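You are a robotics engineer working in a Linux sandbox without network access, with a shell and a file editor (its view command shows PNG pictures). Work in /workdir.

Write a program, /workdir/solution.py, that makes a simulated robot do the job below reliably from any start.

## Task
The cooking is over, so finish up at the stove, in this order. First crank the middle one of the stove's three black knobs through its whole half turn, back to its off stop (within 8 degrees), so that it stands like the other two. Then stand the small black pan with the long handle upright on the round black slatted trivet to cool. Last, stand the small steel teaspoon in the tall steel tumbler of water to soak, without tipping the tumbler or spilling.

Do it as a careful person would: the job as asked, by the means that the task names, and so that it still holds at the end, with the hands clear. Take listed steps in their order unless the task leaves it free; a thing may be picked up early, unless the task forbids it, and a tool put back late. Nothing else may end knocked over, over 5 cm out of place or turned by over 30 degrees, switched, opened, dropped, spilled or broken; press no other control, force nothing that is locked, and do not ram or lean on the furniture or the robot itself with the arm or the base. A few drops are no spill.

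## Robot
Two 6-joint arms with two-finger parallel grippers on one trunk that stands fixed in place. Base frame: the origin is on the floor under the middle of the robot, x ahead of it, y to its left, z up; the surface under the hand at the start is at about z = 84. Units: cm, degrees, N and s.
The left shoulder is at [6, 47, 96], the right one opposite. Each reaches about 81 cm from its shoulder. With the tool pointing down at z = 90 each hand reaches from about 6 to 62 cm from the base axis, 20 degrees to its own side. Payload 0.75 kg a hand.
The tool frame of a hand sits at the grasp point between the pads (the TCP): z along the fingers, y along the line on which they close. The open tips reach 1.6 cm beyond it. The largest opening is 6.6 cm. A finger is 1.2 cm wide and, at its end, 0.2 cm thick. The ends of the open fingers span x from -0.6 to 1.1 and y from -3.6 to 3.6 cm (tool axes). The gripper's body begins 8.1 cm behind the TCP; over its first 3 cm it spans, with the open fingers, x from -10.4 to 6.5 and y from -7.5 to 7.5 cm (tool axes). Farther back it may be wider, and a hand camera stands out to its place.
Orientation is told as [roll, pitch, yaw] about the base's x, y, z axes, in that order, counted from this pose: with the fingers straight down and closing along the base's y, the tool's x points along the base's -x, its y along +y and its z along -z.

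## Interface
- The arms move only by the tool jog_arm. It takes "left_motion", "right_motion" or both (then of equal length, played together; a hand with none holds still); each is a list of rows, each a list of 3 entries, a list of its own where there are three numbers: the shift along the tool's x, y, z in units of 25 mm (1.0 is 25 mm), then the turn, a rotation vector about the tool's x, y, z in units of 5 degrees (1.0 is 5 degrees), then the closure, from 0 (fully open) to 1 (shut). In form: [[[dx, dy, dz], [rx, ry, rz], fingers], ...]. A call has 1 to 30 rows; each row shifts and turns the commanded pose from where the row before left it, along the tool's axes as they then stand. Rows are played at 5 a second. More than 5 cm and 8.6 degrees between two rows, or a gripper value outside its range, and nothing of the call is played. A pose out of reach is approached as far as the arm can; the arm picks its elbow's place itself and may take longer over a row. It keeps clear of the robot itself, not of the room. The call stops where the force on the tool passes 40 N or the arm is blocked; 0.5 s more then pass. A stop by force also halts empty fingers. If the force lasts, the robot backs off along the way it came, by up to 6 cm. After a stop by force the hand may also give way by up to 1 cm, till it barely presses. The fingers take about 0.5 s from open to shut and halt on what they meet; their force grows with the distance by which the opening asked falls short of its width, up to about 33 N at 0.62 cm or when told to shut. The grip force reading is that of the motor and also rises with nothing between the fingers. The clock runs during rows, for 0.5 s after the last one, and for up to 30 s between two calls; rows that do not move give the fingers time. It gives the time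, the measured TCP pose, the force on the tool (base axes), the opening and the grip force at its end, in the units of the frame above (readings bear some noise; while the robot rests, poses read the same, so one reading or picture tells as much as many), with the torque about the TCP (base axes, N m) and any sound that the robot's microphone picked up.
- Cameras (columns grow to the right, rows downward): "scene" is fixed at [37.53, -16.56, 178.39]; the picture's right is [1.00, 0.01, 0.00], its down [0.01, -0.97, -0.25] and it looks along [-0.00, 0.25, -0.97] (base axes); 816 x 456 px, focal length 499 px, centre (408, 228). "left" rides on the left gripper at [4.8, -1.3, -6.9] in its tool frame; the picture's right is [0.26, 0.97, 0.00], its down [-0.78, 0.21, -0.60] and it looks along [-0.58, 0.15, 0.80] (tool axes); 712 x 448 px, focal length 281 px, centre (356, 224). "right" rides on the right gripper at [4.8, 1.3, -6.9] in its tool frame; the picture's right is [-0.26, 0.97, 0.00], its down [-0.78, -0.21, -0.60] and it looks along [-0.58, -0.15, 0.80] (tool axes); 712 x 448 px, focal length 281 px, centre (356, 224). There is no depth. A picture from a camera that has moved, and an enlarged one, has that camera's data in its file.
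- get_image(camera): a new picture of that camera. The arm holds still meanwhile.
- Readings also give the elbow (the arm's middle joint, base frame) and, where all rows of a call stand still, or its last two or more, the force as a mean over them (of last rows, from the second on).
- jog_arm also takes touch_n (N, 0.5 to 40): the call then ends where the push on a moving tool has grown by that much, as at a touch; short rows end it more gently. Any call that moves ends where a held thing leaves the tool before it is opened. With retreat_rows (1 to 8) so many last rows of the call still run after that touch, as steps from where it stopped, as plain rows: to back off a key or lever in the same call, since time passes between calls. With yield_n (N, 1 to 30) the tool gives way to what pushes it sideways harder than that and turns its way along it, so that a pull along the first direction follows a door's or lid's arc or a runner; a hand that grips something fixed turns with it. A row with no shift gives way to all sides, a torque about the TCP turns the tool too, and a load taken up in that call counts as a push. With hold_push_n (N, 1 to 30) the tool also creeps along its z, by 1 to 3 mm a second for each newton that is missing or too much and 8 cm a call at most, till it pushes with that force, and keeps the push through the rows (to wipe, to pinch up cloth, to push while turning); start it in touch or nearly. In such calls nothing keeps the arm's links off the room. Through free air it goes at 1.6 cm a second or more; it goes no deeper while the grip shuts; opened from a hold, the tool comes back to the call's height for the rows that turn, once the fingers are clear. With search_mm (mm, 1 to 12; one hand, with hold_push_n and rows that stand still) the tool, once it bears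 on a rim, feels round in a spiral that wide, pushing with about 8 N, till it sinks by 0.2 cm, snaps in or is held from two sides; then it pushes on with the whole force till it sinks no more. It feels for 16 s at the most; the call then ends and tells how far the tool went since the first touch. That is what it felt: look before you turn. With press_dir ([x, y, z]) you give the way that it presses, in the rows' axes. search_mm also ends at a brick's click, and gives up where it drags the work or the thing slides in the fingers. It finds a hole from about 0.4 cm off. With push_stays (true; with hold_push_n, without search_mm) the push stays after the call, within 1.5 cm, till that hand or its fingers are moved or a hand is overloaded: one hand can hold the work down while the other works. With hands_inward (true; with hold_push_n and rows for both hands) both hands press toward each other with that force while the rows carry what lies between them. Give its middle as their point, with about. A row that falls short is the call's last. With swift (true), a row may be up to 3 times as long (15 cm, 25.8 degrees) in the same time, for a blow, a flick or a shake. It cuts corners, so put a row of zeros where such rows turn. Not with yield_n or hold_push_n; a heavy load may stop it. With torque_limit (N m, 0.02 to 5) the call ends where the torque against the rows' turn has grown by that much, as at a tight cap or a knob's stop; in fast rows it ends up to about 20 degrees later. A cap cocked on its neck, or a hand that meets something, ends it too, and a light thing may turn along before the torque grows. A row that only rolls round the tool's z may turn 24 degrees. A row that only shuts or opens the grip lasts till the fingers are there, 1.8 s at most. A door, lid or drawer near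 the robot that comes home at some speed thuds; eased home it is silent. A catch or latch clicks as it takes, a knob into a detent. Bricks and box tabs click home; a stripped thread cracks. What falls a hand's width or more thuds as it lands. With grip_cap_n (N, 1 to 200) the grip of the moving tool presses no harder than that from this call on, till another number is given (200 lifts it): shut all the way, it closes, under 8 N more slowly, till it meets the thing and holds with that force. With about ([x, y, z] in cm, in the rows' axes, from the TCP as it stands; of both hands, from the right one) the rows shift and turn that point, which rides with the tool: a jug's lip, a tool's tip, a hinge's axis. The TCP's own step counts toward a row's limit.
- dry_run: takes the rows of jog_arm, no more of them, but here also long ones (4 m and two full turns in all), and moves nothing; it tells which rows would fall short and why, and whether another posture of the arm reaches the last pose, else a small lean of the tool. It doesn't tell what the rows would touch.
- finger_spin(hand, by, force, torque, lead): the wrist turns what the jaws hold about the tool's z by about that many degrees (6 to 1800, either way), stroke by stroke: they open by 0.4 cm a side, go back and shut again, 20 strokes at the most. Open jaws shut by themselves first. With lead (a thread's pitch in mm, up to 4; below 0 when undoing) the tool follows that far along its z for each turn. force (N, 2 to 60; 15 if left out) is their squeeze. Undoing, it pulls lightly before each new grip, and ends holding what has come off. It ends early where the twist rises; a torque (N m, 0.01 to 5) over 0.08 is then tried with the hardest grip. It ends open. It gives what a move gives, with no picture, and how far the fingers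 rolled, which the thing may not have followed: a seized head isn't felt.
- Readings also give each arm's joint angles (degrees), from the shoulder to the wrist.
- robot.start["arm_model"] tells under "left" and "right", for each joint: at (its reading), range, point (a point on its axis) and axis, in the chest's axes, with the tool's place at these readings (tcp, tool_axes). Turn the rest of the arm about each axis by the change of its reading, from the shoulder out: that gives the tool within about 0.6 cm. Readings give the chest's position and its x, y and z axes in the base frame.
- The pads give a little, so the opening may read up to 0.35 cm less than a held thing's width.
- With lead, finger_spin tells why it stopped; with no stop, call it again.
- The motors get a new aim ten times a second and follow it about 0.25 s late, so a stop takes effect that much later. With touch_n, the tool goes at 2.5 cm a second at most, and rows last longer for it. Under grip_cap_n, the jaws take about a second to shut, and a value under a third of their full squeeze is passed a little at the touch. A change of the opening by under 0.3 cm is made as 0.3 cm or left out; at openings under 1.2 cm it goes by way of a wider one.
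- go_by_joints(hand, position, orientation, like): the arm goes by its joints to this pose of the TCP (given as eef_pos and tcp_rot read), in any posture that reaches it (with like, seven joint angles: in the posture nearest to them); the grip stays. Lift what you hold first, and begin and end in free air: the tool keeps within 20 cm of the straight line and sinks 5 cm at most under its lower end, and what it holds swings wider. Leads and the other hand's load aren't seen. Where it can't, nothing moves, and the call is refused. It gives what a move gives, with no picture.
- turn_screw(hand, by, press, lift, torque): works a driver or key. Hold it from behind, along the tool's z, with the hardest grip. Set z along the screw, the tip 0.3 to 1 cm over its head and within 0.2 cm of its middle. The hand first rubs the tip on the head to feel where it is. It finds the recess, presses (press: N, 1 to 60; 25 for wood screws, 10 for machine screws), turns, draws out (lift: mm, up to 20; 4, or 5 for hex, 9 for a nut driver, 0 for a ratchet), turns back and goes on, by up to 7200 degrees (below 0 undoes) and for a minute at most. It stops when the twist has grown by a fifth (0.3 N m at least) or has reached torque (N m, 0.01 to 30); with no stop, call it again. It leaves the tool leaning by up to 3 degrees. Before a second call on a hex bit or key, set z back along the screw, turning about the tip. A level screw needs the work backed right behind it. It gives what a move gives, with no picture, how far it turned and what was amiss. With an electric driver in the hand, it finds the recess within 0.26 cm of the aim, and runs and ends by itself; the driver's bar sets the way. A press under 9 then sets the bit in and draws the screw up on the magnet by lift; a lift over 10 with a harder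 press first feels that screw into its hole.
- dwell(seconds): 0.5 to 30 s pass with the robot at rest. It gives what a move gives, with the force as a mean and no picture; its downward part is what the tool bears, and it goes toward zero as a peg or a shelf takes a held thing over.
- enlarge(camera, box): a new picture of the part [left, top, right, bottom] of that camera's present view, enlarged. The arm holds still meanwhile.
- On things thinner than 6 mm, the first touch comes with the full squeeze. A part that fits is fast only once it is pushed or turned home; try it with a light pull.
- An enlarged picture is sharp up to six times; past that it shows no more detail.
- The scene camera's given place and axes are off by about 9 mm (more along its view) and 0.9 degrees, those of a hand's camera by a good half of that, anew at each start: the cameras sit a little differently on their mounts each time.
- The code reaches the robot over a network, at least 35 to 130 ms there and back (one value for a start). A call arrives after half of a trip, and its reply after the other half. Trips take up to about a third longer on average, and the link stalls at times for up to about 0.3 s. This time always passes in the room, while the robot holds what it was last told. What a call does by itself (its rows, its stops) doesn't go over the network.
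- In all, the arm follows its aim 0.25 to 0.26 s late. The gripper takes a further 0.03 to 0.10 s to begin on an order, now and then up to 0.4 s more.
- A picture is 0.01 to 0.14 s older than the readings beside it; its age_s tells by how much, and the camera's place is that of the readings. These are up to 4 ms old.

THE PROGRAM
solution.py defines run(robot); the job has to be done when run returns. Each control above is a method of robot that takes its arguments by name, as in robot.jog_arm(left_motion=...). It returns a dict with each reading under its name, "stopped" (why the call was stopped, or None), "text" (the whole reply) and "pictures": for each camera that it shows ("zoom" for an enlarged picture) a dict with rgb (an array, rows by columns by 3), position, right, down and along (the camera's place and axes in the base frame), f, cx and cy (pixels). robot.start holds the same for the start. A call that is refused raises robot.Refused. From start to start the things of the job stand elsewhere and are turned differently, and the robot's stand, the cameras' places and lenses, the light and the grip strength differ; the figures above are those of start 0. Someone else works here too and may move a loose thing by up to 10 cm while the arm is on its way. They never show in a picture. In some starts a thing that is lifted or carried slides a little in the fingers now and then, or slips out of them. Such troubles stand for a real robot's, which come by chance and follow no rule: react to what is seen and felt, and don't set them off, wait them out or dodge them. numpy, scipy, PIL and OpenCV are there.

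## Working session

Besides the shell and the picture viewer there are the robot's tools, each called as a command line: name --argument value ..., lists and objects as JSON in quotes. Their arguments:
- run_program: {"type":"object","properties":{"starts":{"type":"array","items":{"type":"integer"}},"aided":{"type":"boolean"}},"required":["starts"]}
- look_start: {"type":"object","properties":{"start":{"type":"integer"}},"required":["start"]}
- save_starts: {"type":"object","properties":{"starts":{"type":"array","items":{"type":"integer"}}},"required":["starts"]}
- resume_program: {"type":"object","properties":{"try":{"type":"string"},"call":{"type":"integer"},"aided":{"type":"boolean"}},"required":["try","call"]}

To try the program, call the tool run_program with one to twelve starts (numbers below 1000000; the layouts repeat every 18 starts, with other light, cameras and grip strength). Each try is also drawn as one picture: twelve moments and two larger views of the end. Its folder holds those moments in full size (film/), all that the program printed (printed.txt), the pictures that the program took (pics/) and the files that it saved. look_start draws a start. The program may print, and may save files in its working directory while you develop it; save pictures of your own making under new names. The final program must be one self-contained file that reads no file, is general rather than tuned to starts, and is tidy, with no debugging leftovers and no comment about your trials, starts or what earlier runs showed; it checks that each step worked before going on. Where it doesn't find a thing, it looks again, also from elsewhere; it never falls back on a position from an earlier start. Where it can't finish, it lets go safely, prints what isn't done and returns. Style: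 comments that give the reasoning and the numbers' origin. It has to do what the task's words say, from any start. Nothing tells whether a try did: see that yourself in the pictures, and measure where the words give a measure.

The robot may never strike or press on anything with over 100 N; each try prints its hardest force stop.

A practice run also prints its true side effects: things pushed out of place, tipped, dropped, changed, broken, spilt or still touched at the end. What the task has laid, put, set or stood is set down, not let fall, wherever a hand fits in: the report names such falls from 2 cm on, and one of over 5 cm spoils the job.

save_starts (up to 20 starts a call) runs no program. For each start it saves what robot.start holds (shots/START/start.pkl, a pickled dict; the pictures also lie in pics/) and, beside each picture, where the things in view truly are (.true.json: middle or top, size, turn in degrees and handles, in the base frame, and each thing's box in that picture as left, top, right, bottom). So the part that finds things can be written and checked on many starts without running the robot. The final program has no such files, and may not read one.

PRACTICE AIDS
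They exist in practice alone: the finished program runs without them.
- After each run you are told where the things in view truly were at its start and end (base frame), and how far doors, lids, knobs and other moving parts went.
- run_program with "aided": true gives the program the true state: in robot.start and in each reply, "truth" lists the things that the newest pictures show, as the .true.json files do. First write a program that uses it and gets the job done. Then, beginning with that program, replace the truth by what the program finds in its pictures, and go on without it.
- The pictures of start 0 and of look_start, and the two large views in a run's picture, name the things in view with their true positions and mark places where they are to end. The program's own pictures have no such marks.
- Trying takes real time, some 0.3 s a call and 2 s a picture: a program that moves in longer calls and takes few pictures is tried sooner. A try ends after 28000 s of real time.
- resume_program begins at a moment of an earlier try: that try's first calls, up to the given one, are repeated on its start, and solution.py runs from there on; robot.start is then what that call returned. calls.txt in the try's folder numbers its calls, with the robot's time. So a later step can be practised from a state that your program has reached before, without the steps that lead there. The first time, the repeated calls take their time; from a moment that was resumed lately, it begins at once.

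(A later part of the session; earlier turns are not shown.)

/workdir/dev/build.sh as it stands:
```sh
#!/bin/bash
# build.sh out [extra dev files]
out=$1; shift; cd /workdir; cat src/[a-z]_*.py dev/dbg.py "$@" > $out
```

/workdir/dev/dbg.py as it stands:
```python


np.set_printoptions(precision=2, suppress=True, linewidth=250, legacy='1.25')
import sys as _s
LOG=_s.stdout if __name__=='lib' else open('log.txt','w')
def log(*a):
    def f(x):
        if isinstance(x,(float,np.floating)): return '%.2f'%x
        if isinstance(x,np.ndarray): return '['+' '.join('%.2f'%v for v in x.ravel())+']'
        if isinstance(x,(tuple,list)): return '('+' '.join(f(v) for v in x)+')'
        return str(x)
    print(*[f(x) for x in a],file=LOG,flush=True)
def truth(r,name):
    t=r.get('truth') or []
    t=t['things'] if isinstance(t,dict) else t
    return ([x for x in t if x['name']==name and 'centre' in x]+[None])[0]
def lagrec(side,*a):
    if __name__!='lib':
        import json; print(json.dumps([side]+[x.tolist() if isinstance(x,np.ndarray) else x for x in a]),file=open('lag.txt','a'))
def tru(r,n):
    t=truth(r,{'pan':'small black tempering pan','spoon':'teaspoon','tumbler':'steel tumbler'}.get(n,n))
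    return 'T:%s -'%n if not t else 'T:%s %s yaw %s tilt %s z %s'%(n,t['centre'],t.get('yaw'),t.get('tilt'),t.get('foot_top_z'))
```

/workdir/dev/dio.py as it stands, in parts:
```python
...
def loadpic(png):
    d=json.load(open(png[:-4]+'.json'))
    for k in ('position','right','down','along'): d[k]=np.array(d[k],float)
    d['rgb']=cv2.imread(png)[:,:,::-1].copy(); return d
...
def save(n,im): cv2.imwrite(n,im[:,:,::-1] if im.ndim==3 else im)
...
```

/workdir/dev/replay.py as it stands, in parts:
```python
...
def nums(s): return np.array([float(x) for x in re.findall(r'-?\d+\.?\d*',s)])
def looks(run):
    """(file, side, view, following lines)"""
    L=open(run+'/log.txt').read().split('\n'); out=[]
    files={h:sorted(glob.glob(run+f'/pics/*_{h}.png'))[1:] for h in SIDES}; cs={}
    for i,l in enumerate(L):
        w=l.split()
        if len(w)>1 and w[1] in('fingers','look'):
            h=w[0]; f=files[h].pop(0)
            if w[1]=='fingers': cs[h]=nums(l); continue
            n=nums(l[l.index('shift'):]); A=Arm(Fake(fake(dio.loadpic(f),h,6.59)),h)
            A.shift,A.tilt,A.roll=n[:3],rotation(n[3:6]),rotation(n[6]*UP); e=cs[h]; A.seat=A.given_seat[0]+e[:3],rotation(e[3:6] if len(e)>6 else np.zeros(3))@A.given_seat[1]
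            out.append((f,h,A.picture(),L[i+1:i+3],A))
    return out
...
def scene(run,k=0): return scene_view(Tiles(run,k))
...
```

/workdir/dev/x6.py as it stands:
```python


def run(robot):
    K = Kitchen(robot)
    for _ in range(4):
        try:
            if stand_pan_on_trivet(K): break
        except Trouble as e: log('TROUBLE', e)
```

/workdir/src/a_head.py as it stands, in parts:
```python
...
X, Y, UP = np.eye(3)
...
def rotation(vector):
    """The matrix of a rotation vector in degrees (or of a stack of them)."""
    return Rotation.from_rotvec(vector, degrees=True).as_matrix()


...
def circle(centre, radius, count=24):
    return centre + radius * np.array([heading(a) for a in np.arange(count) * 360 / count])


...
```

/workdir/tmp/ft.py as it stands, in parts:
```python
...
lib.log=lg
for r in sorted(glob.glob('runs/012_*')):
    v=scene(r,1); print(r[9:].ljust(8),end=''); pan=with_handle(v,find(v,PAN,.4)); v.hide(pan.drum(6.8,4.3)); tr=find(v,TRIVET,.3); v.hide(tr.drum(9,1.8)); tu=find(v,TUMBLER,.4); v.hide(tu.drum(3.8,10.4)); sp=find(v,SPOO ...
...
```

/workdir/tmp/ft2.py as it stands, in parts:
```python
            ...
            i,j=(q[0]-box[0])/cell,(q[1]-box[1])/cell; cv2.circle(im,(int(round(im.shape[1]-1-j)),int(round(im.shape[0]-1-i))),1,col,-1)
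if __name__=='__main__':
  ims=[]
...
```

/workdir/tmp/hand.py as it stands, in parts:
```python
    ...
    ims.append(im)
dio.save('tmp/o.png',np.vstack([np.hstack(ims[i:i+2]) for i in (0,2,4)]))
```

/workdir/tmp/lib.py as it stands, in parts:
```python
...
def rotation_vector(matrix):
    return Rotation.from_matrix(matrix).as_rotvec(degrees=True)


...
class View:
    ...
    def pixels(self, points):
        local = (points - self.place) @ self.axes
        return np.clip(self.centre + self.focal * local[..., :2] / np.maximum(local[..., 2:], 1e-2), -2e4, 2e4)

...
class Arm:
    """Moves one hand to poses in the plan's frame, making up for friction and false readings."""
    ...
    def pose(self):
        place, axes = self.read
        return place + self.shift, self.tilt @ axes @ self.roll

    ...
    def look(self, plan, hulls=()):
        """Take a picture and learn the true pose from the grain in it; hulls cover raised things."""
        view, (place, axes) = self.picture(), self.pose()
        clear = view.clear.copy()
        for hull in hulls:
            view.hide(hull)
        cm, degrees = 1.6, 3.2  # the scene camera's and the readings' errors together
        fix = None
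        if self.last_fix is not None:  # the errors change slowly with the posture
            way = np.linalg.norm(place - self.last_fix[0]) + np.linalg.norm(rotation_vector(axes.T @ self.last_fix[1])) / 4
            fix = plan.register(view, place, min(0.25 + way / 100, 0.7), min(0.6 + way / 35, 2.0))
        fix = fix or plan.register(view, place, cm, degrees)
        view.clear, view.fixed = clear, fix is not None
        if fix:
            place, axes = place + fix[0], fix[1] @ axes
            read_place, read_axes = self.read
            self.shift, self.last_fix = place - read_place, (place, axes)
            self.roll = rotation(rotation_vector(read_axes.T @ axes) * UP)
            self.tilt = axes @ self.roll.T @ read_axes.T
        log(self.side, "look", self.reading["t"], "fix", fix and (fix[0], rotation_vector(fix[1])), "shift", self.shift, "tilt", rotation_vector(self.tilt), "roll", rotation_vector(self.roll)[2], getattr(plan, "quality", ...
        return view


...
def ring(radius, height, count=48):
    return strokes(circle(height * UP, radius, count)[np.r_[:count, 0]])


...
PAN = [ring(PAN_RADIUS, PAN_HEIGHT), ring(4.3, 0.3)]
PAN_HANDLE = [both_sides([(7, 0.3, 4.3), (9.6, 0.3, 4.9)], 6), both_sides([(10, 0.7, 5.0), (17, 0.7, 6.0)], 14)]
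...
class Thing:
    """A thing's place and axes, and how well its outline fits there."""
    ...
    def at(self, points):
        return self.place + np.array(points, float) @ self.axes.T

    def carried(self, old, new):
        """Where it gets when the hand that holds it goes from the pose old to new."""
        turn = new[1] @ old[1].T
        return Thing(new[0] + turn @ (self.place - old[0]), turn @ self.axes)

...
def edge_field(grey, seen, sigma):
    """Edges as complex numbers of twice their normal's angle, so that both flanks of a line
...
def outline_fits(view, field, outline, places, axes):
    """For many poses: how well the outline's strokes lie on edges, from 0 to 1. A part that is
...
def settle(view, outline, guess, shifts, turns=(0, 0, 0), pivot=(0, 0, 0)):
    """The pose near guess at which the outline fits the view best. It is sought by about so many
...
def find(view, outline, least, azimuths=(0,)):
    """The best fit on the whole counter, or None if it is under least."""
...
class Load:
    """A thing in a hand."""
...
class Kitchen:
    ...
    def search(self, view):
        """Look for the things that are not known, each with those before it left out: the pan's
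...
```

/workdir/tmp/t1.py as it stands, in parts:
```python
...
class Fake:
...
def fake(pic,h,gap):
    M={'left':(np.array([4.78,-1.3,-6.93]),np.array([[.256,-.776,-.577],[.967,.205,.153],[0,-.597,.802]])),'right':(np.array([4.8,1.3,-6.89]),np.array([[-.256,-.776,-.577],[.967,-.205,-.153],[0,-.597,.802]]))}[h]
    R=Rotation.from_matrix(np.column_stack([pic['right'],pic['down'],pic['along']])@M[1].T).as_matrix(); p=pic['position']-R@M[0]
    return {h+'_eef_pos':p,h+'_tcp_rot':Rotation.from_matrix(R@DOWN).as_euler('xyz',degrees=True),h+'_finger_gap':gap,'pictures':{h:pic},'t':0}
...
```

```bash
cd /workdir; cut -c1-210 runs/021_start0/log.txt; for s in 1 9 14; do echo == $s; grep -v " move \|swing\| look \|^find\|^handle" runs/021_start$s/log.txt | cut -c1-210; done
```

```text
left swing 1.40 [16.00 20.00 108.00] [0.32 -0.39 -0.11] None (69.30 -12.50 0.00 100.00 0.10 92.70 69.20)
right swing 2.70 [16.00 -20.00 108.00] [0.27 0.38 -0.06] None (69.50 -12.50 0.00 100.00 -0.10 92.60 69.50)
find (([41.86 2.08] 0.72) ([43.02 1.00] 0.38))
find (([37.80 25.92] 0.52) ([37.75 24.82] 0.50))
handle -89.00 0.72 0.38
find (([43.96 -18.63] 0.76) ([53.22 49.23] 0.46))
find (([54.71 -3.58] 0.81) ([60.26 41.41] 0.54))
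survey ((pan ([41.86 2.08 84.00] -89.00)) (trivet ([37.80 25.92 84.00] 0.00)) (tumbler ([43.96 -18.63 84.00] 0.00)) (spoon ([54.71 -3.58 84.00] -89.24)))
pan plan 0 left (180 1 0)
left swing 11.40 [48.00 20.00 107.00] [-0.16 0.04 0.93] None (50.50 4.30 0.00 112.40 -97.30 49.60 116.10)
left fingers [0.12 0.31 0.16 -0.34 -0.63 -0.46] 1.00 0.22
left swing 15.80 [40.97 8.73 105.00] [-0.29 0.18 0.62] None (43.90 25.00 0.00 56.80 9.80 87.50 45.50)
left  move [41.72 10.15 95.73] miss [-0.13 -0.01 -0.07] [-0.10 0.27 -0.17] sag [-0.04 -0.02 -0.05 -0.06 -0.09 -0.11] F (-6.70 4.50 -4.40)
left look 19.10 fix ([-0.58 -2.49 -0.21] [0.83 -2.70 -2.43]) shift [-0.58 -2.49 -0.21] tilt [0.78 -2.00 0.49] roll 3.01 (160 0.73 146)
see pan 0.67 [0.10 -0.19 0.00] False 6dof (0.66 [0.07 -0.11 -0.25] [-2.82 -1.74 -0.00]) T:pan [42.0, -1.7, 87.3] yaw -90.0 tilt 0 z [84.0, 90.7]
left  move [41.84 8.70 90.69] miss [0.05 -0.02 -0.01] [0.05 0.00 0.32] sag [-0.02 -0.07 0.02 -0.09 -0.10 0.11] F (4.90 -4.40 0.80)
left look 21.90 fix ([-0.08 0.00 -0.08] [0.14 -0.14 -0.32]) shift [-0.66 -2.49 -0.29] tilt [0.91 -2.05 0.51] roll 3.36 (160 0.75 142)
see pan 0.63 [-0.06 -0.02 0.00] False 6dof (0.70 [0.03 -0.03 0.03] [-1.08 0.29 0.00]) T:pan [42.0, -1.7, 87.3] yaw -90.0 tilt 0 z [84.0, 90.7]
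left  move [41.61 8.89 90.30] miss [0.12 0.02 0.10] [-0.05 -0.23 -0.01] sag [0.00 -0.06 0.14 0.04 -0.12 0.04] F (1.80 -3.50 0.10)
left  move [41.63 8.07 87.00] miss [-0.14 -0.01 -0.15] [-0.14 0.33 0.15] sag [0.00 -0.06 0.14 0.04 -0.12 0.04] F (-8.70 7.10 -2.40)
gripped 0.52 [-0.00 0.02 -0.15] T:pan [41.0, -1.7, 87.5] yaw -95.0 tilt 1 z [83.9, 91.1] T:tumbler [44.0, -17.0, 89.2] yaw -90.0 tilt 0 z [84.0, 94.4]
left look 29.00 fix ([-0.03 -0.01 0.03] [-0.05 0.03 -0.26]) shift [-0.68 -2.50 -0.27] tilt [0.86 -1.96 0.49] roll 3.61 (25 0.57 23)
held pan 29.00 0.59 [41.49 1.81 84.13] [-2.04 -0.27 0.00] -85.81 gap 0.52 T:pan [41.0, -1.7, 87.5] yaw -95.0 tilt 1 z [83.9, 91.1]
left  move [41.16 10.08 88.15] miss [-0.05 0.27 -0.30] [-0.38 -0.02 0.11] sag [0.05 -0.05 -0.23 0.22 0.10 0.14] F (3.90 -2.30 -0.10)
left  move [41.16 10.08 88.15] miss [-0.12 0.06 0.01] [-0.14 0.39 -0.29] sag [0.06 -0.05 -0.21 0.17 -0.17 -0.00] F (-11.70 8.40 -4.40)
left look 32.80 fix ([-0.00 -0.02 0.02] [0.15 -0.06 0.01]) shift [-0.69 -2.51 -0.25] tilt [1.00 -2.04 0.40] roll 3.51 (31 0.47 21)
held pan 32.80 0.58 [40.58 3.58 84.58] [-5.56 -0.14 -0.00] -88.45 gap 0.37 T:pan [39.7, 0.4, 88.3] yaw -99.0 tilt 2 z [84.6, 92.0]
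left  move [41.25 10.07 91.50] miss [-0.10 -0.01 -0.34] [-0.43 0.29 0.11] sag [-0.03 -0.28 -0.20 0.27 -0.22 -0.03] F (-4.20 4.00 -5.70)
left look 35.60 fix ([0.11 0.05 0.09] [-0.48 -0.01 0.01]) shift [-0.58 -2.47 -0.17] tilt [0.52 -2.07 0.21] roll 3.29 (45 0.51 33)
held pan 35.60 0.57 [40.68 3.96 87.10] [0.51 -0.25 -0.00] -89.47 gap 0.37 T:pan [39.8, 0.3, 90.0] yaw -100.0 tilt 5 z [85.6, 94.5]
left look 39.40 fix ([-0.01 -0.10 -0.09] [0.36 -0.17 -0.25]) shift [-0.59 -2.57 -0.26] tilt [0.88 -2.21 0.25] roll 3.59 (32 0.52 26)
held pan 39.40 0.54 [39.17 11.39 87.20] [2.53 1.31 0.02] -79.18 gap 0.37 T:pan [39.5, 7.7, 90.2] yaw -89.0 tilt 4 z [85.8, 94.5]
left look 42.80 fix ([0.20 -0.21 -0.08] [0.07 -0.14 -0.02]) shift [-0.38 -2.77 -0.34] tilt [0.93 -2.33 0.39] roll 3.75 (26 0.73 23)
held pan 42.80 0.52 [37.76 19.16 86.75] [5.38 -4.85 -0.05] -48.79 gap 0.30 T:pan [40.6, 16.2, 90.0] yaw -59.0 tilt 7 z [85.5, 94.5]
left look 46.10 fix None shift [-0.38 -2.77 -0.34] tilt [0.93 -2.33 0.39] roll 3.75 (26 0.73 23)
held pan 46.10 0.46 [34.84 25.24 85.14] [-8.13 12.94 0.91] 0.58 gap 0.30 T:pan [42.0, 27.0, 90.8] yaw -10.0 tilt 1 z [87.3, 94.4]
find (([37.60 25.73] 0.61) ([52.06 34.83] 0.36))
trivet at hover ([-0.21 -0.19 0.00] 0.61)
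left  move [28.38 25.73 90.62] miss [0.06 -0.03 0.09] [0.04 0.26 -0.10] sag [-0.08 -0.36 -0.23 0.09 0.16 -0.26] F (3.70 -4.80 -4.10)
left  move [28.38 25.73 90.47] miss [-0.31 0.25 -0.37] [-0.59 -0.24 -0.12] sag [0.00 -0.06 0.14 0.04 -0.12 0.04] F (-6.50 4.90 -7.10)
set down [-0.31 0.25 -0.52] T:pan [40.3, 25.9, 92.3] yaw -12.0 tilt 13 z [85.9, 98.7]
opened T:pan [41.1, 25.5, 89.1] yaw -23.0 tilt 0 z [85.8, 92.5] T:trivet [38.0, 28.0, 84.9] yaw -90.0 tilt 0 z [84.0, 85.8]
left  move [26.28 25.99 94.80] miss [-0.10 0.06 -0.02] [-0.09 0.12 -0.26] sag [0.02 0.08 0.01 -0.07 -0.09 -0.03] F (4.00 -3.40 1.90)
left  move [26.19 26.06 105.00] miss [-0.08 -0.01 0.02] [-0.08 0.36 0.08] sag [0.02 0.23 -0.07 -0.26 -0.00 0.14] F (1.70 -4.30 3.50)
left swing 59.40 [16.00 20.00 108.00] [0.04 0.32 0.07] None (64.80 -18.60 0.00 104.80 2.20 93.70 69.00)
find (([35.51 26.16] 0.62) ([37.41 26.32] 0.32))
find (([38.15 25.20] 0.50) ([36.91 25.55] 0.38))
handle -22.50 0.73 0.57
find (([43.84 -18.50] 0.78) ([53.22 49.23] 0.45))
find (([54.71 -3.58] 0.82) ([60.21 41.41] 0.54))
survey ((pan ([35.57 25.34 85.80] -22.50)) (trivet ([38.15 25.20 84.00] 0.00)) (tumbler ([43.84 -18.50 84.00] 0.00)) (spoon ([54.71 -3.58 84.00] -89.35)))
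== 1
survey ((pan ([42.84 7.73 84.00] -88.50)) (trivet ([38.76 31.71 84.00] 0.00)) (tumbler ([44.80 -13.30 84.00] 0.00)) (spoon ([55.94 1.95 84.00] -89.39)))
pan plan 0 left (180 1 0)
left fingers [-0.48 -0.21 0.02 0.55 -0.06 -0.33] 1.00 0.22
see pan 0.65 [0.17 0.01 0.00] False 6dof (0.72 [-0.06 0.04 0.26] [0.82 -0.77 0.00]) T:pan [42.0, 3.2, 87.3] yaw -90.0 tilt 0 z [84.0, 90.7]
see pan 0.55 [-0.01 -0.00 0.00] False 6dof (0.66 [-0.12 -0.33 -0.26] [-3.28 1.17 -0.00]) T:pan [42.0, 3.2, 87.3] yaw -90.0 tilt 0 z [84.0, 90.7]
gripped 0.63 [-0.04 -0.02 -0.05] T:pan [41.8, 3.3, 87.3] yaw -92.0 tilt 0 z [84.0, 90.7] T:tumbler [44.0, -12.0, 89.2] yaw -90.0 tilt 0 z [84.0, 94.4]
held pan 29.10 0.57 [42.80 7.74 84.18] [-1.51 0.42 -0.01] -86.17 gap 0.63 T:pan [41.8, 3.3, 87.3] yaw -92.0 tilt 0 z [84.0, 90.7]
held pan 34.50 0.58 [42.06 9.96 84.32] [0.86 0.32 0.00] -88.71 gap 0.60 T:pan [40.6, 5.5, 87.4] yaw -94.0 tilt 4 z [83.3, 91.6]
held pan 37.20 0.57 [42.21 10.14 87.72] [1.10 0.16 0.00] -88.01 gap 0.60 T:pan [40.8, 5.6, 90.6] yaw -94.0 tilt 3 z [86.6, 94.6]
held pan 40.60 0.59 [40.66 17.68 86.99] [1.19 -0.32 -0.01] -77.27 gap 0.60 T:pan [40.0, 13.1, 90.1] yaw -83.0 tilt 2 z [86.3, 94.0]
held pan 44.10 0.57 [38.27 24.73 87.43] [-1.08 -0.65 -0.00] -46.33 gap 0.60 T:pan [40.9, 21.5, 90.8] yaw -52.0 tilt 1 z [87.2, 94.4]
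held pan 47.30 0.46 [36.97 31.04 87.44] [-1.30 0.55 0.01] -1.86 gap 0.60 T:pan [41.9, 31.7, 90.6] yaw -6.0 tilt 2 z [86.7, 94.5]
trivet at hover ([0.00 0.01 0.00] 0.74)
set down [0.09 0.05 -0.08] T:pan [41.9, 31.4, 89.1] yaw -7.0 tilt 0 z [85.7, 92.6]
opened T:pan [41.9, 31.4, 89.1] yaw -7.0 tilt 0 z [85.8, 92.5] T:trivet [38.0, 33.0, 84.9] yaw -90.0 tilt 0 z [84.0, 85.8]
survey ((pan ([36.92 30.85 85.80] -6.50)) (trivet ([38.78 31.72 84.00] 0.00)) (tumbler ([44.84 -13.45 84.00] 0.00)) (spoon ([55.95 1.95 84.00] -89.36)))
== 9
survey ((pan ([42.84 5.03 84.00] -89.00)) (trivet ([38.73 28.73 84.00] 0.00)) (tumbler ([44.88 -15.85 84.00] 0.00)) (spoon ([55.75 -0.63 84.00] -89.35)))
pan plan 0 left (180 1 0)
left fingers [-0.76 0.28 -0.03 0.31 -0.18 0.10] 1.00 0.22
see pan 0.70 [0.02 -0.07 0.00] False 6dof (0.74 [0.17 -0.21 -0.51] [-3.42 -0.52 0.00]) T:pan [42.0, -1.7, 87.3] yaw -90.0 tilt 0 z [84.0, 90.7]
see pan 0.67 [0.08 -0.06 0.00] False 6dof (0.70 [-0.04 0.03 0.08] [-0.28 1.10 -0.00]) T:pan [42.0, -1.7, 87.3] yaw -90.0 tilt 0 z [84.0, 90.7]
gripped 0.53 [-0.02 0.12 -0.10] T:pan [42.0, -1.7, 87.3] yaw -90.0 tilt 0 z [84.0, 90.7] T:tumbler [44.0, -17.0, 89.2] yaw -90.0 tilt 0 z [84.0, 94.4]
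held pan 30.10 0.46 [42.91 4.99 84.09] [-0.90 0.29 -0.00] -85.89 gap 0.53 T:pan [42.0, -1.7, 87.3] yaw -90.0 tilt 0 z [84.0, 90.7]
held pan 34.50 0.46 [41.73 7.01 84.79] [0.34 -0.13 -0.00] -88.97 gap 0.53 T:pan [40.4, 0.2, 87.9] yaw -94.0 tilt 1 z [84.3, 91.6]
held pan 37.30 0.46 [41.64 7.08 87.17] [0.21 -0.04 -0.00] -88.84 gap 0.53 T:pan [40.4, 0.4, 90.3] yaw -94.0 tilt 1 z [86.8, 93.9]
held pan 40.90 0.45 [40.19 14.34 87.09] [-1.07 -0.08 -0.00] -77.83 gap 0.53 T:pan [40.0, 7.8, 90.4] yaw -83.0 tilt 1 z [86.8, 93.9]
held pan 44.50 0.42 [38.35 21.89 87.18] [-0.07 -0.04 -0.00] -45.72 gap 0.53 T:pan [41.0, 16.6, 90.3] yaw -51.0 tilt 2 z [86.5, 94.2]
held pan 47.80 0.38 [36.80 28.70 87.41] [0.88 0.45 -0.00] -0.20 gap 0.53 T:pan [41.6, 27.4, 90.3] yaw -5.0 tilt 3 z [86.4, 94.3]
set down [0.02 -0.03 -0.07] T:pan [41.7, 27.3, 89.1] yaw -5.0 tilt 0 z [85.8, 92.5]
opened T:pan [41.7, 27.3, 89.1] yaw -5.0 tilt 0 z [85.8, 92.5] T:trivet [38.0, 28.0, 84.9] yaw -90.0 tilt 0 z [84.0, 85.8]
TROUBLE the pan has slipped in the fingers
survey ((pan ([36.73 28.52 85.80] -4.50)) (trivet ([38.66 28.76 84.00] 0.00)) (tumbler ([44.88 -15.85 84.00] 0.00)) (spoon ([55.74 -0.63 84.00] -89.32)))
== 14
survey ((pan ([45.27 9.33 84.00] -90.50)) (trivet ([41.56 33.51 84.00] 0.00)) (tumbler ([46.95 -11.82 84.00] 0.00)) (spoon ([58.26 3.29 84.00] -90.54)))
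pan plan 0 left (180 1 0)
left fingers [-0.82 -0.15 -0.71 0.08 0.30 -0.57] 1.00 0.16
see pan 0.64 [0.08 -0.07 0.00] False 6dof (0.65 [0.10 -0.08 -0.19] [-0.81 -0.32 -0.00]) T:pan [47.0, 3.3, 87.3] yaw -90.0 tilt 0 z [84.0, 90.7]
see pan 0.55 [0.11 0.04 0.00] False 6dof (0.64 [-0.21 -0.35 -0.32] [-3.36 1.78 0.00]) T:pan [47.0, 3.3, 87.3] yaw -90.0 tilt 0 z [84.0, 90.7]
gripped 0.63 [-0.01 -0.03 -0.01] T:pan [47.3, 3.4, 87.3] yaw -88.0 tilt 0 z [84.0, 90.7] T:tumbler [49.0, -12.0, 89.2] yaw -90.0 tilt 0 z [84.0, 94.4]
held pan 29.30 0.58 [45.53 9.26 83.93] [-2.33 1.36 -0.03] -90.51 gap 0.63 T:pan [47.3, 3.4, 87.3] yaw -88.0 tilt 0 z [84.0, 90.7]
held pan 33.70 0.59 [44.42 11.29 83.87] [-1.07 0.46 -0.00] -90.48 gap 0.56 T:pan [46.3, 5.3, 87.4] yaw -86.0 tilt 5 z [82.9, 92.0]
held pan 36.70 0.58 [44.28 11.52 87.57] [0.73 0.44 0.00] -91.12 gap 0.56 T:pan [46.1, 5.5, 90.8] yaw -86.0 tilt 7 z [86.0, 95.6]
held pan 40.20 0.56 [43.28 18.56 86.48] [-2.76 -2.37 0.05] -80.12 gap 0.56 T:pan [45.8, 12.9, 90.3] yaw -75.0 tilt 6 z [85.5, 95.0]
held pan 43.70 0.56 [41.00 25.96 87.27] [-1.30 -0.08 -0.01] -52.73 gap 0.56 T:pan [46.4, 21.3, 90.6] yaw -46.0 tilt 9 z [85.3, 95.9]
held pan 47.20 0.52 [39.87 33.26 87.11] [-0.11 0.86 0.00] -0.51 gap 0.56 T:pan [46.9, 33.3, 90.3] yaw 7.0 tilt 11 z [84.6, 95.9]
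trivet at hover ([0.04 -0.05 0.00] 0.65)
set down [0.03 -0.14 -0.17] T:pan [46.9, 33.3, 88.9] yaw 8.0 tilt 10 z [83.5, 94.3]
opened T:pan [46.4, 33.4, 89.1] yaw 9.0 tilt 0 z [85.8, 92.5] T:trivet [43.0, 33.0, 84.9] yaw -90.0 tilt 0 z [84.0, 85.8]
survey ((pan ([39.29 33.07 85.80] 7.50)) (trivet ([41.61 33.51 84.00] 0.00)) (tumbler ([46.95 -11.79 84.00] 0.00)) (spoon ([58.25 3.29 84.00] -90.51)))
```

```bash
cd /workdir && cat > tmp/hp.py <<'E'
import sys; sys.path[:0]=['dev','tmp']
from replay import *
def draw(v,outline,th,col,im):
    for part in outline:
        for p in v.pixels(th.at(part[:,0])): cv2.circle(im,(int(round(p[0])),int(round(p[1]))),1,col,-1)
if __name__=='__main__':
  ims=[]
  for r,ks in (('021_start0',(1,2,4,7)),('021_start14',(1,2,4,7))):
    L=looks('runs/'+r)
    for k in ks:
        f,h,v,ls,A=L[k]; im=(255*(v.rgb/255)**.6).astype(np.uint8)
        l=ls[0]
        if l.startswith('held'):
            n=nums(l); th=Thing(n[2:5],rotation(n[5:8])@rotation(n[8]*UP)); draw(v,PAN+PAN_HANDLE,th,(255,0,0),im)
        cv2.putText(im,f[-14:],(5,20),0,.6,(0,255,0),2); ims.append(im)
  dio.save('tmp/o.png',np.vstack([np.hstack([ims[i],ims[i+4]]) for i in range(4)]))
E
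python3 tmp/hp.py
```

```text
(no output)
```

View /workdir/tmp/o.png

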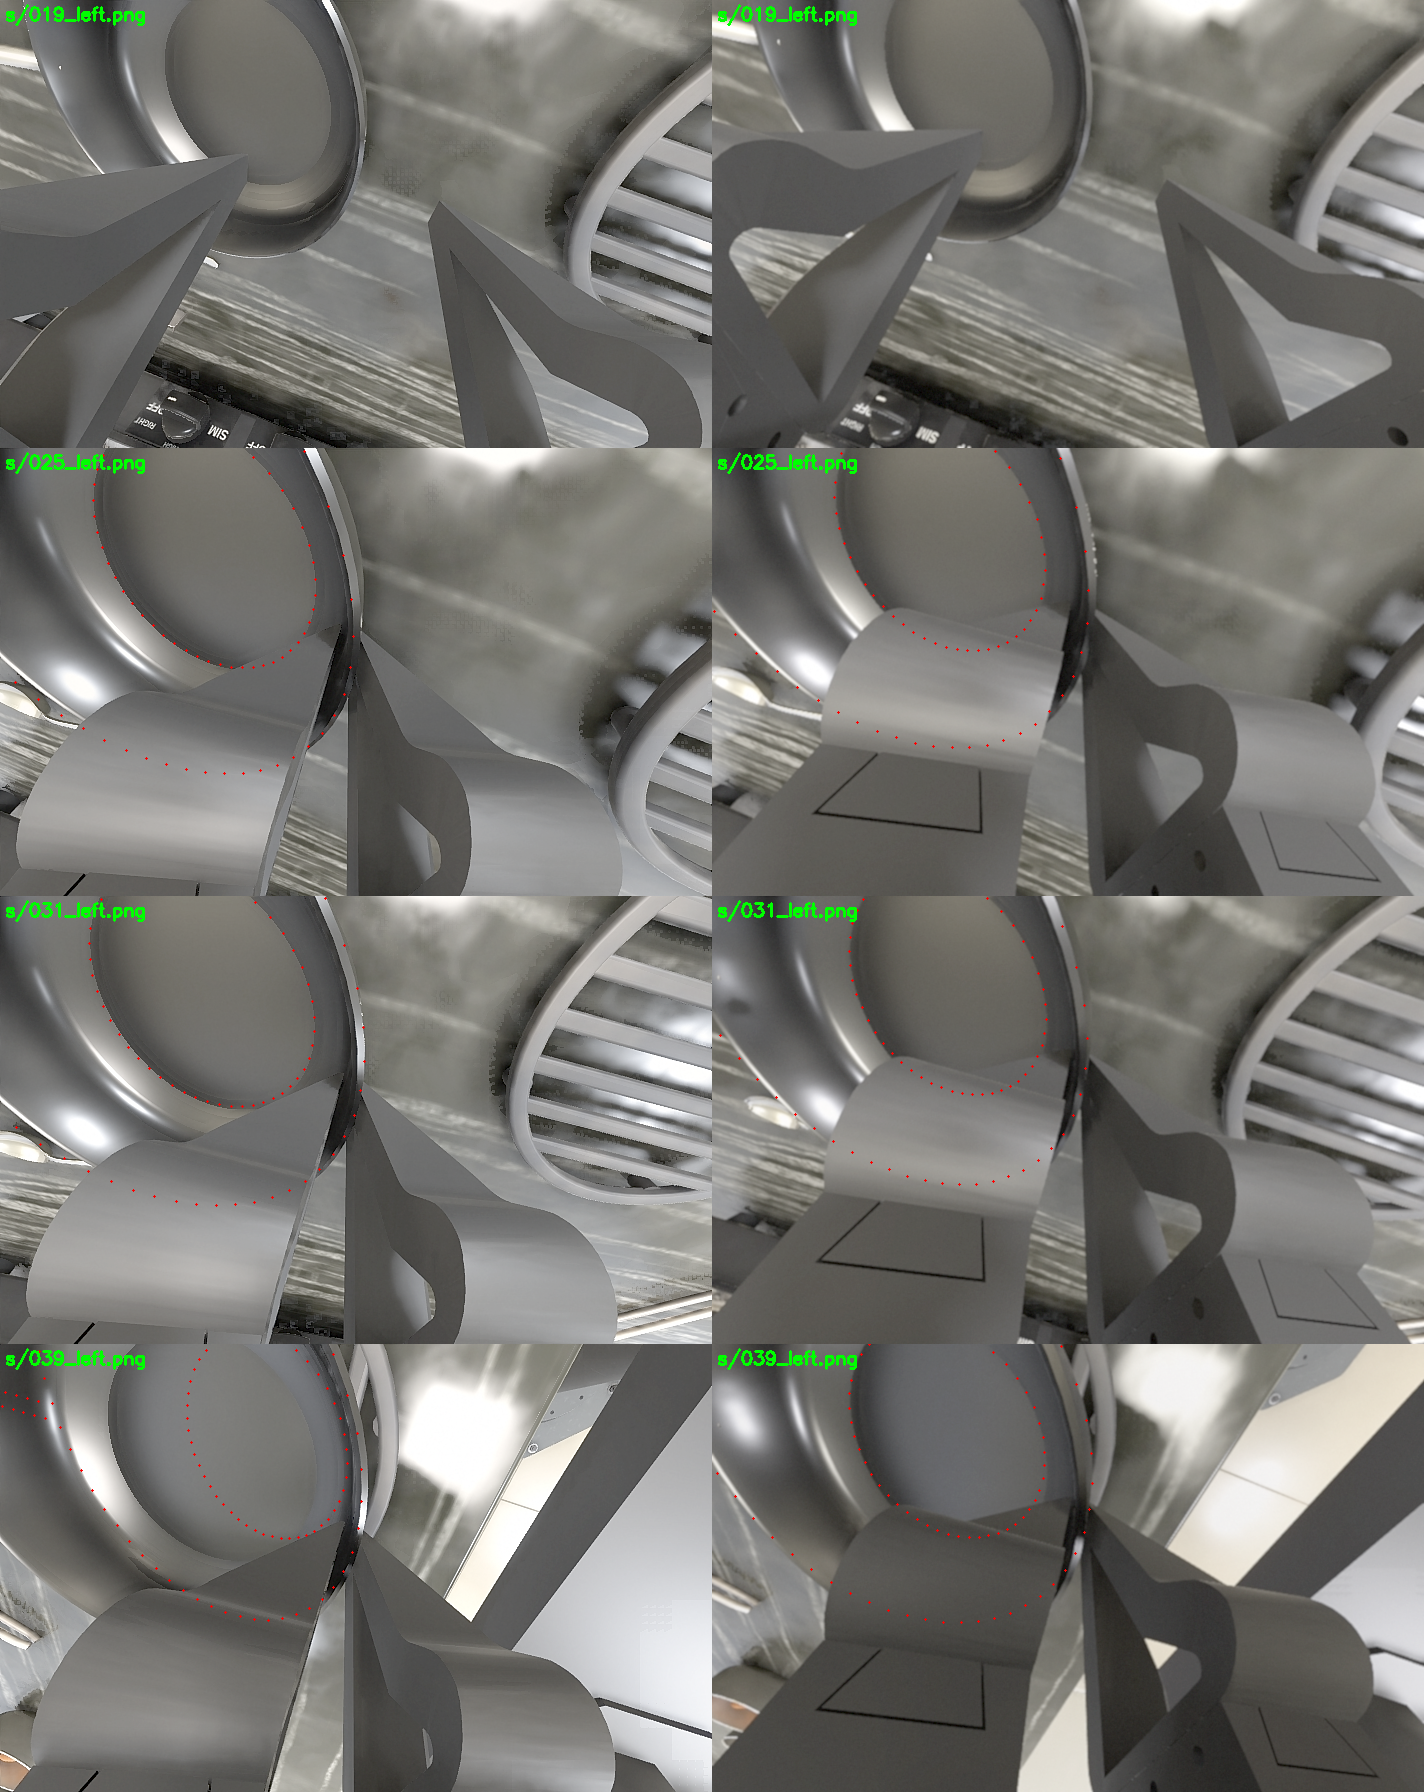

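```bash
cd /workdir
cat > tmp/rings.py <<'E'
import sys; sys.path[:0]=['dev','tmp']
from replay import *
lib.log=lambda *a:None
V=[]
for r in sorted(glob.glob('runs/021_*')):
    l=[x for x in open(r+'/log.txt') if x.startswith('survey')][0]; p=Thing(nums(l)[:3]); L=looks(r)
    V+=[(L[0][2],p),(L[1][2],p)]
for r in sorted(glob.glob('runs/012_*'))[:5]:
    v=scene(r,1); p=find(v,PAN,.4); LL=[x[2] for x in looks(r) if x[1]=='left'][-4:]; V+=[(LL[0],p),(LL[1],p)]
model=[PAN[0]]
rs=np.arange(3,7.2,.05); zs=np.arange(-.5,5.2,.1); M=np.zeros((len(zs),len(rs)))
for v,p in V:
    t=settle(v,model,p,(.25,.25,0)); print((t.place-p.place).round(2),round(t.fit,2),(v.place-t.place).round(1))
    f=edge_field(v.grey,v.clear>0,1.2)
    for j,r in enumerate(rs):
        M[:,j]+=outline_fits(v,f,[ring(r,0,96)],t.place+np.outer(zs,UP),np.tile(np.eye(3),(len(zs),1,1)))/len(V)
from scipy.ndimage import maximum_filter
for i,j in np.argwhere((M==maximum_filter(M,5))&(M>.15)): print('r %.2f z %.1f %.2f'%(rs[j],zs[i],M[i,j]))
dio.save('tmp/o.png',cv2.resize((M[::-1].clip(0,1)/M.max()*255).astype(np.uint8),None,fx=5,fy=10,interpolation=0))
E
python3 tmp/rings.py
```

```text
[ 0.08 -0.14  0.  ] 0.74 [-6.1  6.4 18. ]
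[-0.34 -0.23  0.  ] 0.61 [-4.6  7.5 13.4]
[0.19 0.09 0.  ] 0.77 [-4.5  6.5 18.7]
[-0.3  -0.09  0.  ] 0.73 [-4.   7.  13.6]
[ 0.11 -0.03  0.  ] 0.78 [-5.7  9.4 20.4]
[ 0.21 -0.01  0.  ] 0.69 [-3.9  7.3 14.1]
[-0.02  0.12  0.  ] 0.7 [-3.2  9.8 19.2]
[ 0.11 -0.09  0.  ] 0.66 [-4.1  7.5 13.8]
[ 0.21 -0.01  0.  ] 0.82 [-6.2  5.9 23.2]
[0.08 0.01 0.  ] 0.81 [-7.6  6.8 16. ]
[-0.31 -0.14  0.  ] 0.72 [-3.5  6.7 23.7]
[-0.04  0.16  0.  ] 0.71 [-5.2  7.2 16.3]
[0.02 0.   0.  ] 0.83 [-7.7  5.9 22.3]
[0.15 0.15 0.  ] 0.72 [-8.1  7.1 15.3]
[ 0.06 -0.76  0.  ] 0.42 [-3.7  3.8 22. ]
[-0.2  -0.21  0.  ] 0.71 [-4.8  6.4 17.6]
[ 0.16 -0.07  0.  ] 0.77 [-6.3  3.4 21. ]
[ 0.03 -0.15  0.  ] 0.86 [-7.1  3.6 15.3]
r 5.25 z -0.5 0.35
r 5.55 z -0.5 0.32
r 4.75 z -0.1 0.27
r 4.30 z 0.6 0.49
r 5.65 z 1.7 0.77
r 4.75 z 2.7 0.39
r 6.00 z 2.7 0.46
r 6.50 z 4.3 0.70
```

View /workdir/tmp/o.png

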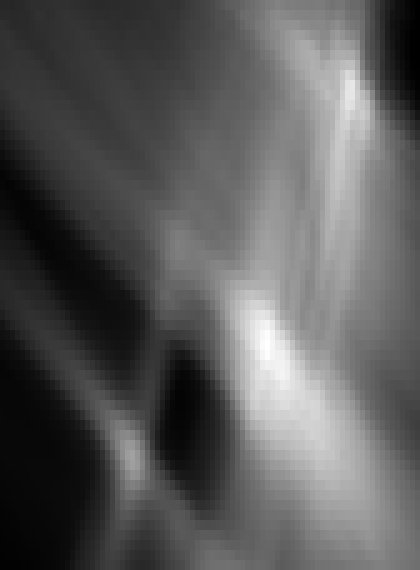

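```bash
cd /workdir && python3 - <<'E'
s=open('dev/replay.py').read()
s=s.replace("A=Arm(Fake(fake(dio.loadpic(f),h,6.59)),h)","g=re.search(r'gap (\\d+\\.\\d+)',l); g=float(g[1]) if g else (lambda m:float(m[1]) if m else 6.59)(re.search(r'^held.*gap (\\d+\\.\\d+)',L[i+1])); A=Arm(Fake(fake(dio.loadpic(f),h,g)),h)")
open('dev/replay.py','w').write(s)
s=open('src/d_arm.py').read()
s=s.replace('''"roll", rotation_vector(self.roll)[2], getattr(plan, "quality", None))''','''"roll", rotation_vector(self.roll)[2], getattr(plan, "quality", None), "gap", self.gap)''')
open('src/d_arm.py','w').write(s)
E
cat > tmp/hp2.py <<'E'
import sys; sys.path[:0]=['dev','tmp']
from replay import *
lib.log=lambda *a:None
FL,WA,RI=ring(4.3,.55),ring(5.65,1.7),ring(6.45,4.3)
for r in sorted(glob.glob('runs/021_*')):
    L=looks(r); l=[x for x in open(r+'/log.txt') if x.startswith('survey')][0]; p=Thing(nums(l)[:3],rotation(nums(l)[3]*UP)); print(r)
    for k in (0,1):
        print('   stand',*[(lambda t:'%s %.2f'%((t.place-p.place)[:2].round(2),t.fit))(settle(L[k][2],m,p,(.6,.6,0))) for m in (PAN,[FL,RI],[FL,WA,RI])])
    H=[x for x in L if x[3][0].startswith('held')]; refs={}
    for f,h,v,ls,A in H:
        o=[]
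        for i,m in enumerate(([FL],[FL,WA],[FL,WA,RI])):
            if i not in refs: refs[i]=Load(A,settle(v,m,p,(.4,.4,0))); t=refs[i].thing; o.append('%s %.2f'%((t.place-p.place)[:2].round(2),t.fit)); refs[i].hand=A.pose(); continue
            g=refs[i].thing.carried(refs[i].hand,A.pose()); grip=(A.pose()[0]-g.place)@g.axes
            t=settle(v,m,g,(0,0,0),(0,5,4),grip); o.append('%s tilt %4.1f %.2f'%(rotation_vector(g.axes.T@t.axes)[1:].round(1),np.degrees(np.arccos(t.axes[2,2])),t.fit))
        print('  ',*[x.ljust(32) for x in o],ls[0][ls[0].index('yaw'):][:18], 'rigid tilt %.1f'%np.degrees(np.arccos(min(1,refs[0].thing.carried(refs[0].hand,A.pose()).axes[2,2]))))
E
dev/build.sh tmp/lib.py; python3 tmp/hp2.py
```

```text
runs/021_start0
   stand [ 0.1  -0.19] 0.67 [ 0.05 -0.13] 0.68 [ 0.02 -0.18] 0.73
   stand [ 0.04 -0.21] 0.62 [ 0.04 -0.11] 0.71 [ 0.05 -0.11] 0.70
   [-0.45 -0.21] 0.87               [-0.45 -0.2 ] 0.69               [-0.5  -0.23] 0.53               yaw -95.0 tilt 1 z rigid tilt 0.0
   [-0.5 -1.3] tilt  1.9 0.88       [-0.5 -1.2] tilt  1.9 0.69       [-0.4 -0.9] tilt  2.1 0.53       yaw -99.0 tilt 2 z rigid tilt 2.4
   [-0.5 -1.3] tilt  7.5 0.87       [-0.5 -1.2] tilt  7.4 0.71       [-0.4 -0.9] tilt  7.6 0.54       yaw -100.0 tilt 5  rigid tilt 7.9
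   [-0.5 -1.2] tilt  7.2 0.82       [-0.5 -1.2] tilt  7.1 0.69       [-0.4 -0.9] tilt  7.2 0.53       yaw -89.0 tilt 4 z rigid tilt 7.6
   [1.6 3.9] tilt  6.4 0.58         [1.5 4.4] tilt  6.3 0.53         [ 0.  -1.9] tilt  4.8 0.39       yaw -59.0 tilt 7 z rigid tilt 4.8
   [1.7 4.2] tilt  9.5 0.58         [1.6 4.3] tilt  9.5 0.54         [1.8 4.6] tilt  9.5 0.41         yaw -10.0 tilt 1 z rigid tilt 8.6
runs/021_start1
   stand [0.17 0.01] 0.66 [0.16 0.08] 0.71 [ 0.01 -0.04] 0.74
   stand [-0.01 -0.22] 0.56 [ 0.02 -0.04] 0.69 [ 0.02 -0.05] 0.73
   [-0.1   0.04] 0.87               [-0.12  0.04] 0.69               [-0.13  0.06] 0.54               yaw -92.0 tilt 0 z rigid tilt 0.0
   [ 1.4 -0. ] tilt  3.3 0.90       [1.4 0.2] tilt  3.3 0.67         [1.3 0.2] tilt  3.2 0.55         yaw -94.0 tilt 4 z rigid tilt 1.9
   [ 1.5 -0. ] tilt  2.4 0.90       [1.4 0.1] tilt  2.3 0.66         [1.6 0.3] tilt  2.5 0.53         yaw -94.0 tilt 3 z rigid tilt 1.0
   [1.5 0.1] tilt  2.1 0.88         [1.6 0.4] tilt  2.2 0.65         [1.4 0.4] tilt  2.1 0.52         yaw -83.0 tilt 2 z rigid tilt 1.0
   [1.5 0.1] tilt  0.6 0.82         [1.5 0.2] tilt  0.5 0.63         [1.3 0.4] tilt  0.4 0.52         yaw -52.0 tilt 1 z rigid tilt 1.0
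   [1.5 0.1] tilt  2.1 0.66         [1.5 0.3] tilt  2.1 0.55         [1.3 0.1] tilt  1.9 0.46         yaw -6.0 tilt 2 z  rigid tilt 1.0
runs/021_start14
   stand [ 0.09 -0.06] 0.64 [0.1  0.02] 0.68 [0.08 0.03] 0.71
   stand [ 0.16 -0.02] 0.55 [-0.05 -0.07] 0.65 [ 0.01 -0.08] 0.71
   [0.29 0.14] 0.66                 [0.28 0.12] 0.51                 [0.24 0.11] 0.46                 yaw -88.0 tilt 0 z rigid tilt 0.0
   [2.4 2. ] tilt  5.0 0.71         [2.6 2. ] tilt  5.2 0.57         [2.8 2.2] tilt  5.4 0.51         yaw -86.0 tilt 5 z rigid tilt 2.7
   [2.4 2. ] tilt  6.3 0.71         [2.6 2. ] tilt  6.5 0.58         [2.7 2.2] tilt  6.5 0.46         yaw -86.0 tilt 7 z rigid tilt 3.9
   [2.4 2.1] tilt  6.0 0.67         [2.6 2. ] tilt  6.2 0.56         [2.9 2.2] tilt  6.4 0.48         yaw -75.0 tilt 6 z rigid tilt 3.8
   [2.4 2.1] tilt  8.5 0.68         [2.5 2.2] tilt  8.6 0.55         [2.8 2.4] tilt  8.9 0.47         yaw -46.0 tilt 9 z rigid tilt 6.2
   [2.4 2.2] tilt 10.4 0.65         [2.4 2.1] tilt 10.4 0.55         [2.8 2.3] tilt 10.7 0.45         yaw 7.0 tilt 11 z  rigid tilt 8.0
runs/021_start9
   stand [ 0.03 -0.07] 0.70 [0. 0.] 0.72 [-0.01  0.02] 0.73
   stand [ 0.14 -0.12] 0.67 [ 0.11 -0.04] 0.69 [ 0.1  -0.06] 0.72
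   [0.04 0.04] 0.69                 [-0.    0.05] 0.50               [-0.    0.05] 0.37               yaw -90.0 tilt 0 z rigid tilt 0.0
   [ 0.3 -0.1] tilt  1.3 0.69       [0.2 0.7] tilt  1.2 0.49         [0.2 0.7] tilt  1.2 0.37         yaw -94.0 tilt 1 z rigid tilt 1.0
   [ 0.3 -0.2] tilt  1.0 0.69       [0.2 0.7] tilt  0.9 0.49         [0.3 0.7] tilt  1.0 0.37         yaw -94.0 tilt 1 z rigid tilt 0.7
   [0.4 0. ] tilt  0.7 0.68         [0.5 0.8] tilt  0.8 0.51         [0.4 0.7] tilt  0.8 0.38         yaw -83.0 tilt 1 z rigid tilt 0.4
   [0.4 0.4] tilt  1.7 0.62         [0.3 0.7] tilt  1.6 0.49         [0.4 0.7] tilt  1.6 0.37         yaw -51.0 tilt 2 z rigid tilt 1.3
   [0.5 0.4] tilt  2.0 0.56         [0.4 1.2] tilt  1.9 0.47         [0.3 0.7] tilt  1.8 0.35         yaw -5.0 tilt 3 z  rigid tilt 1.5
```

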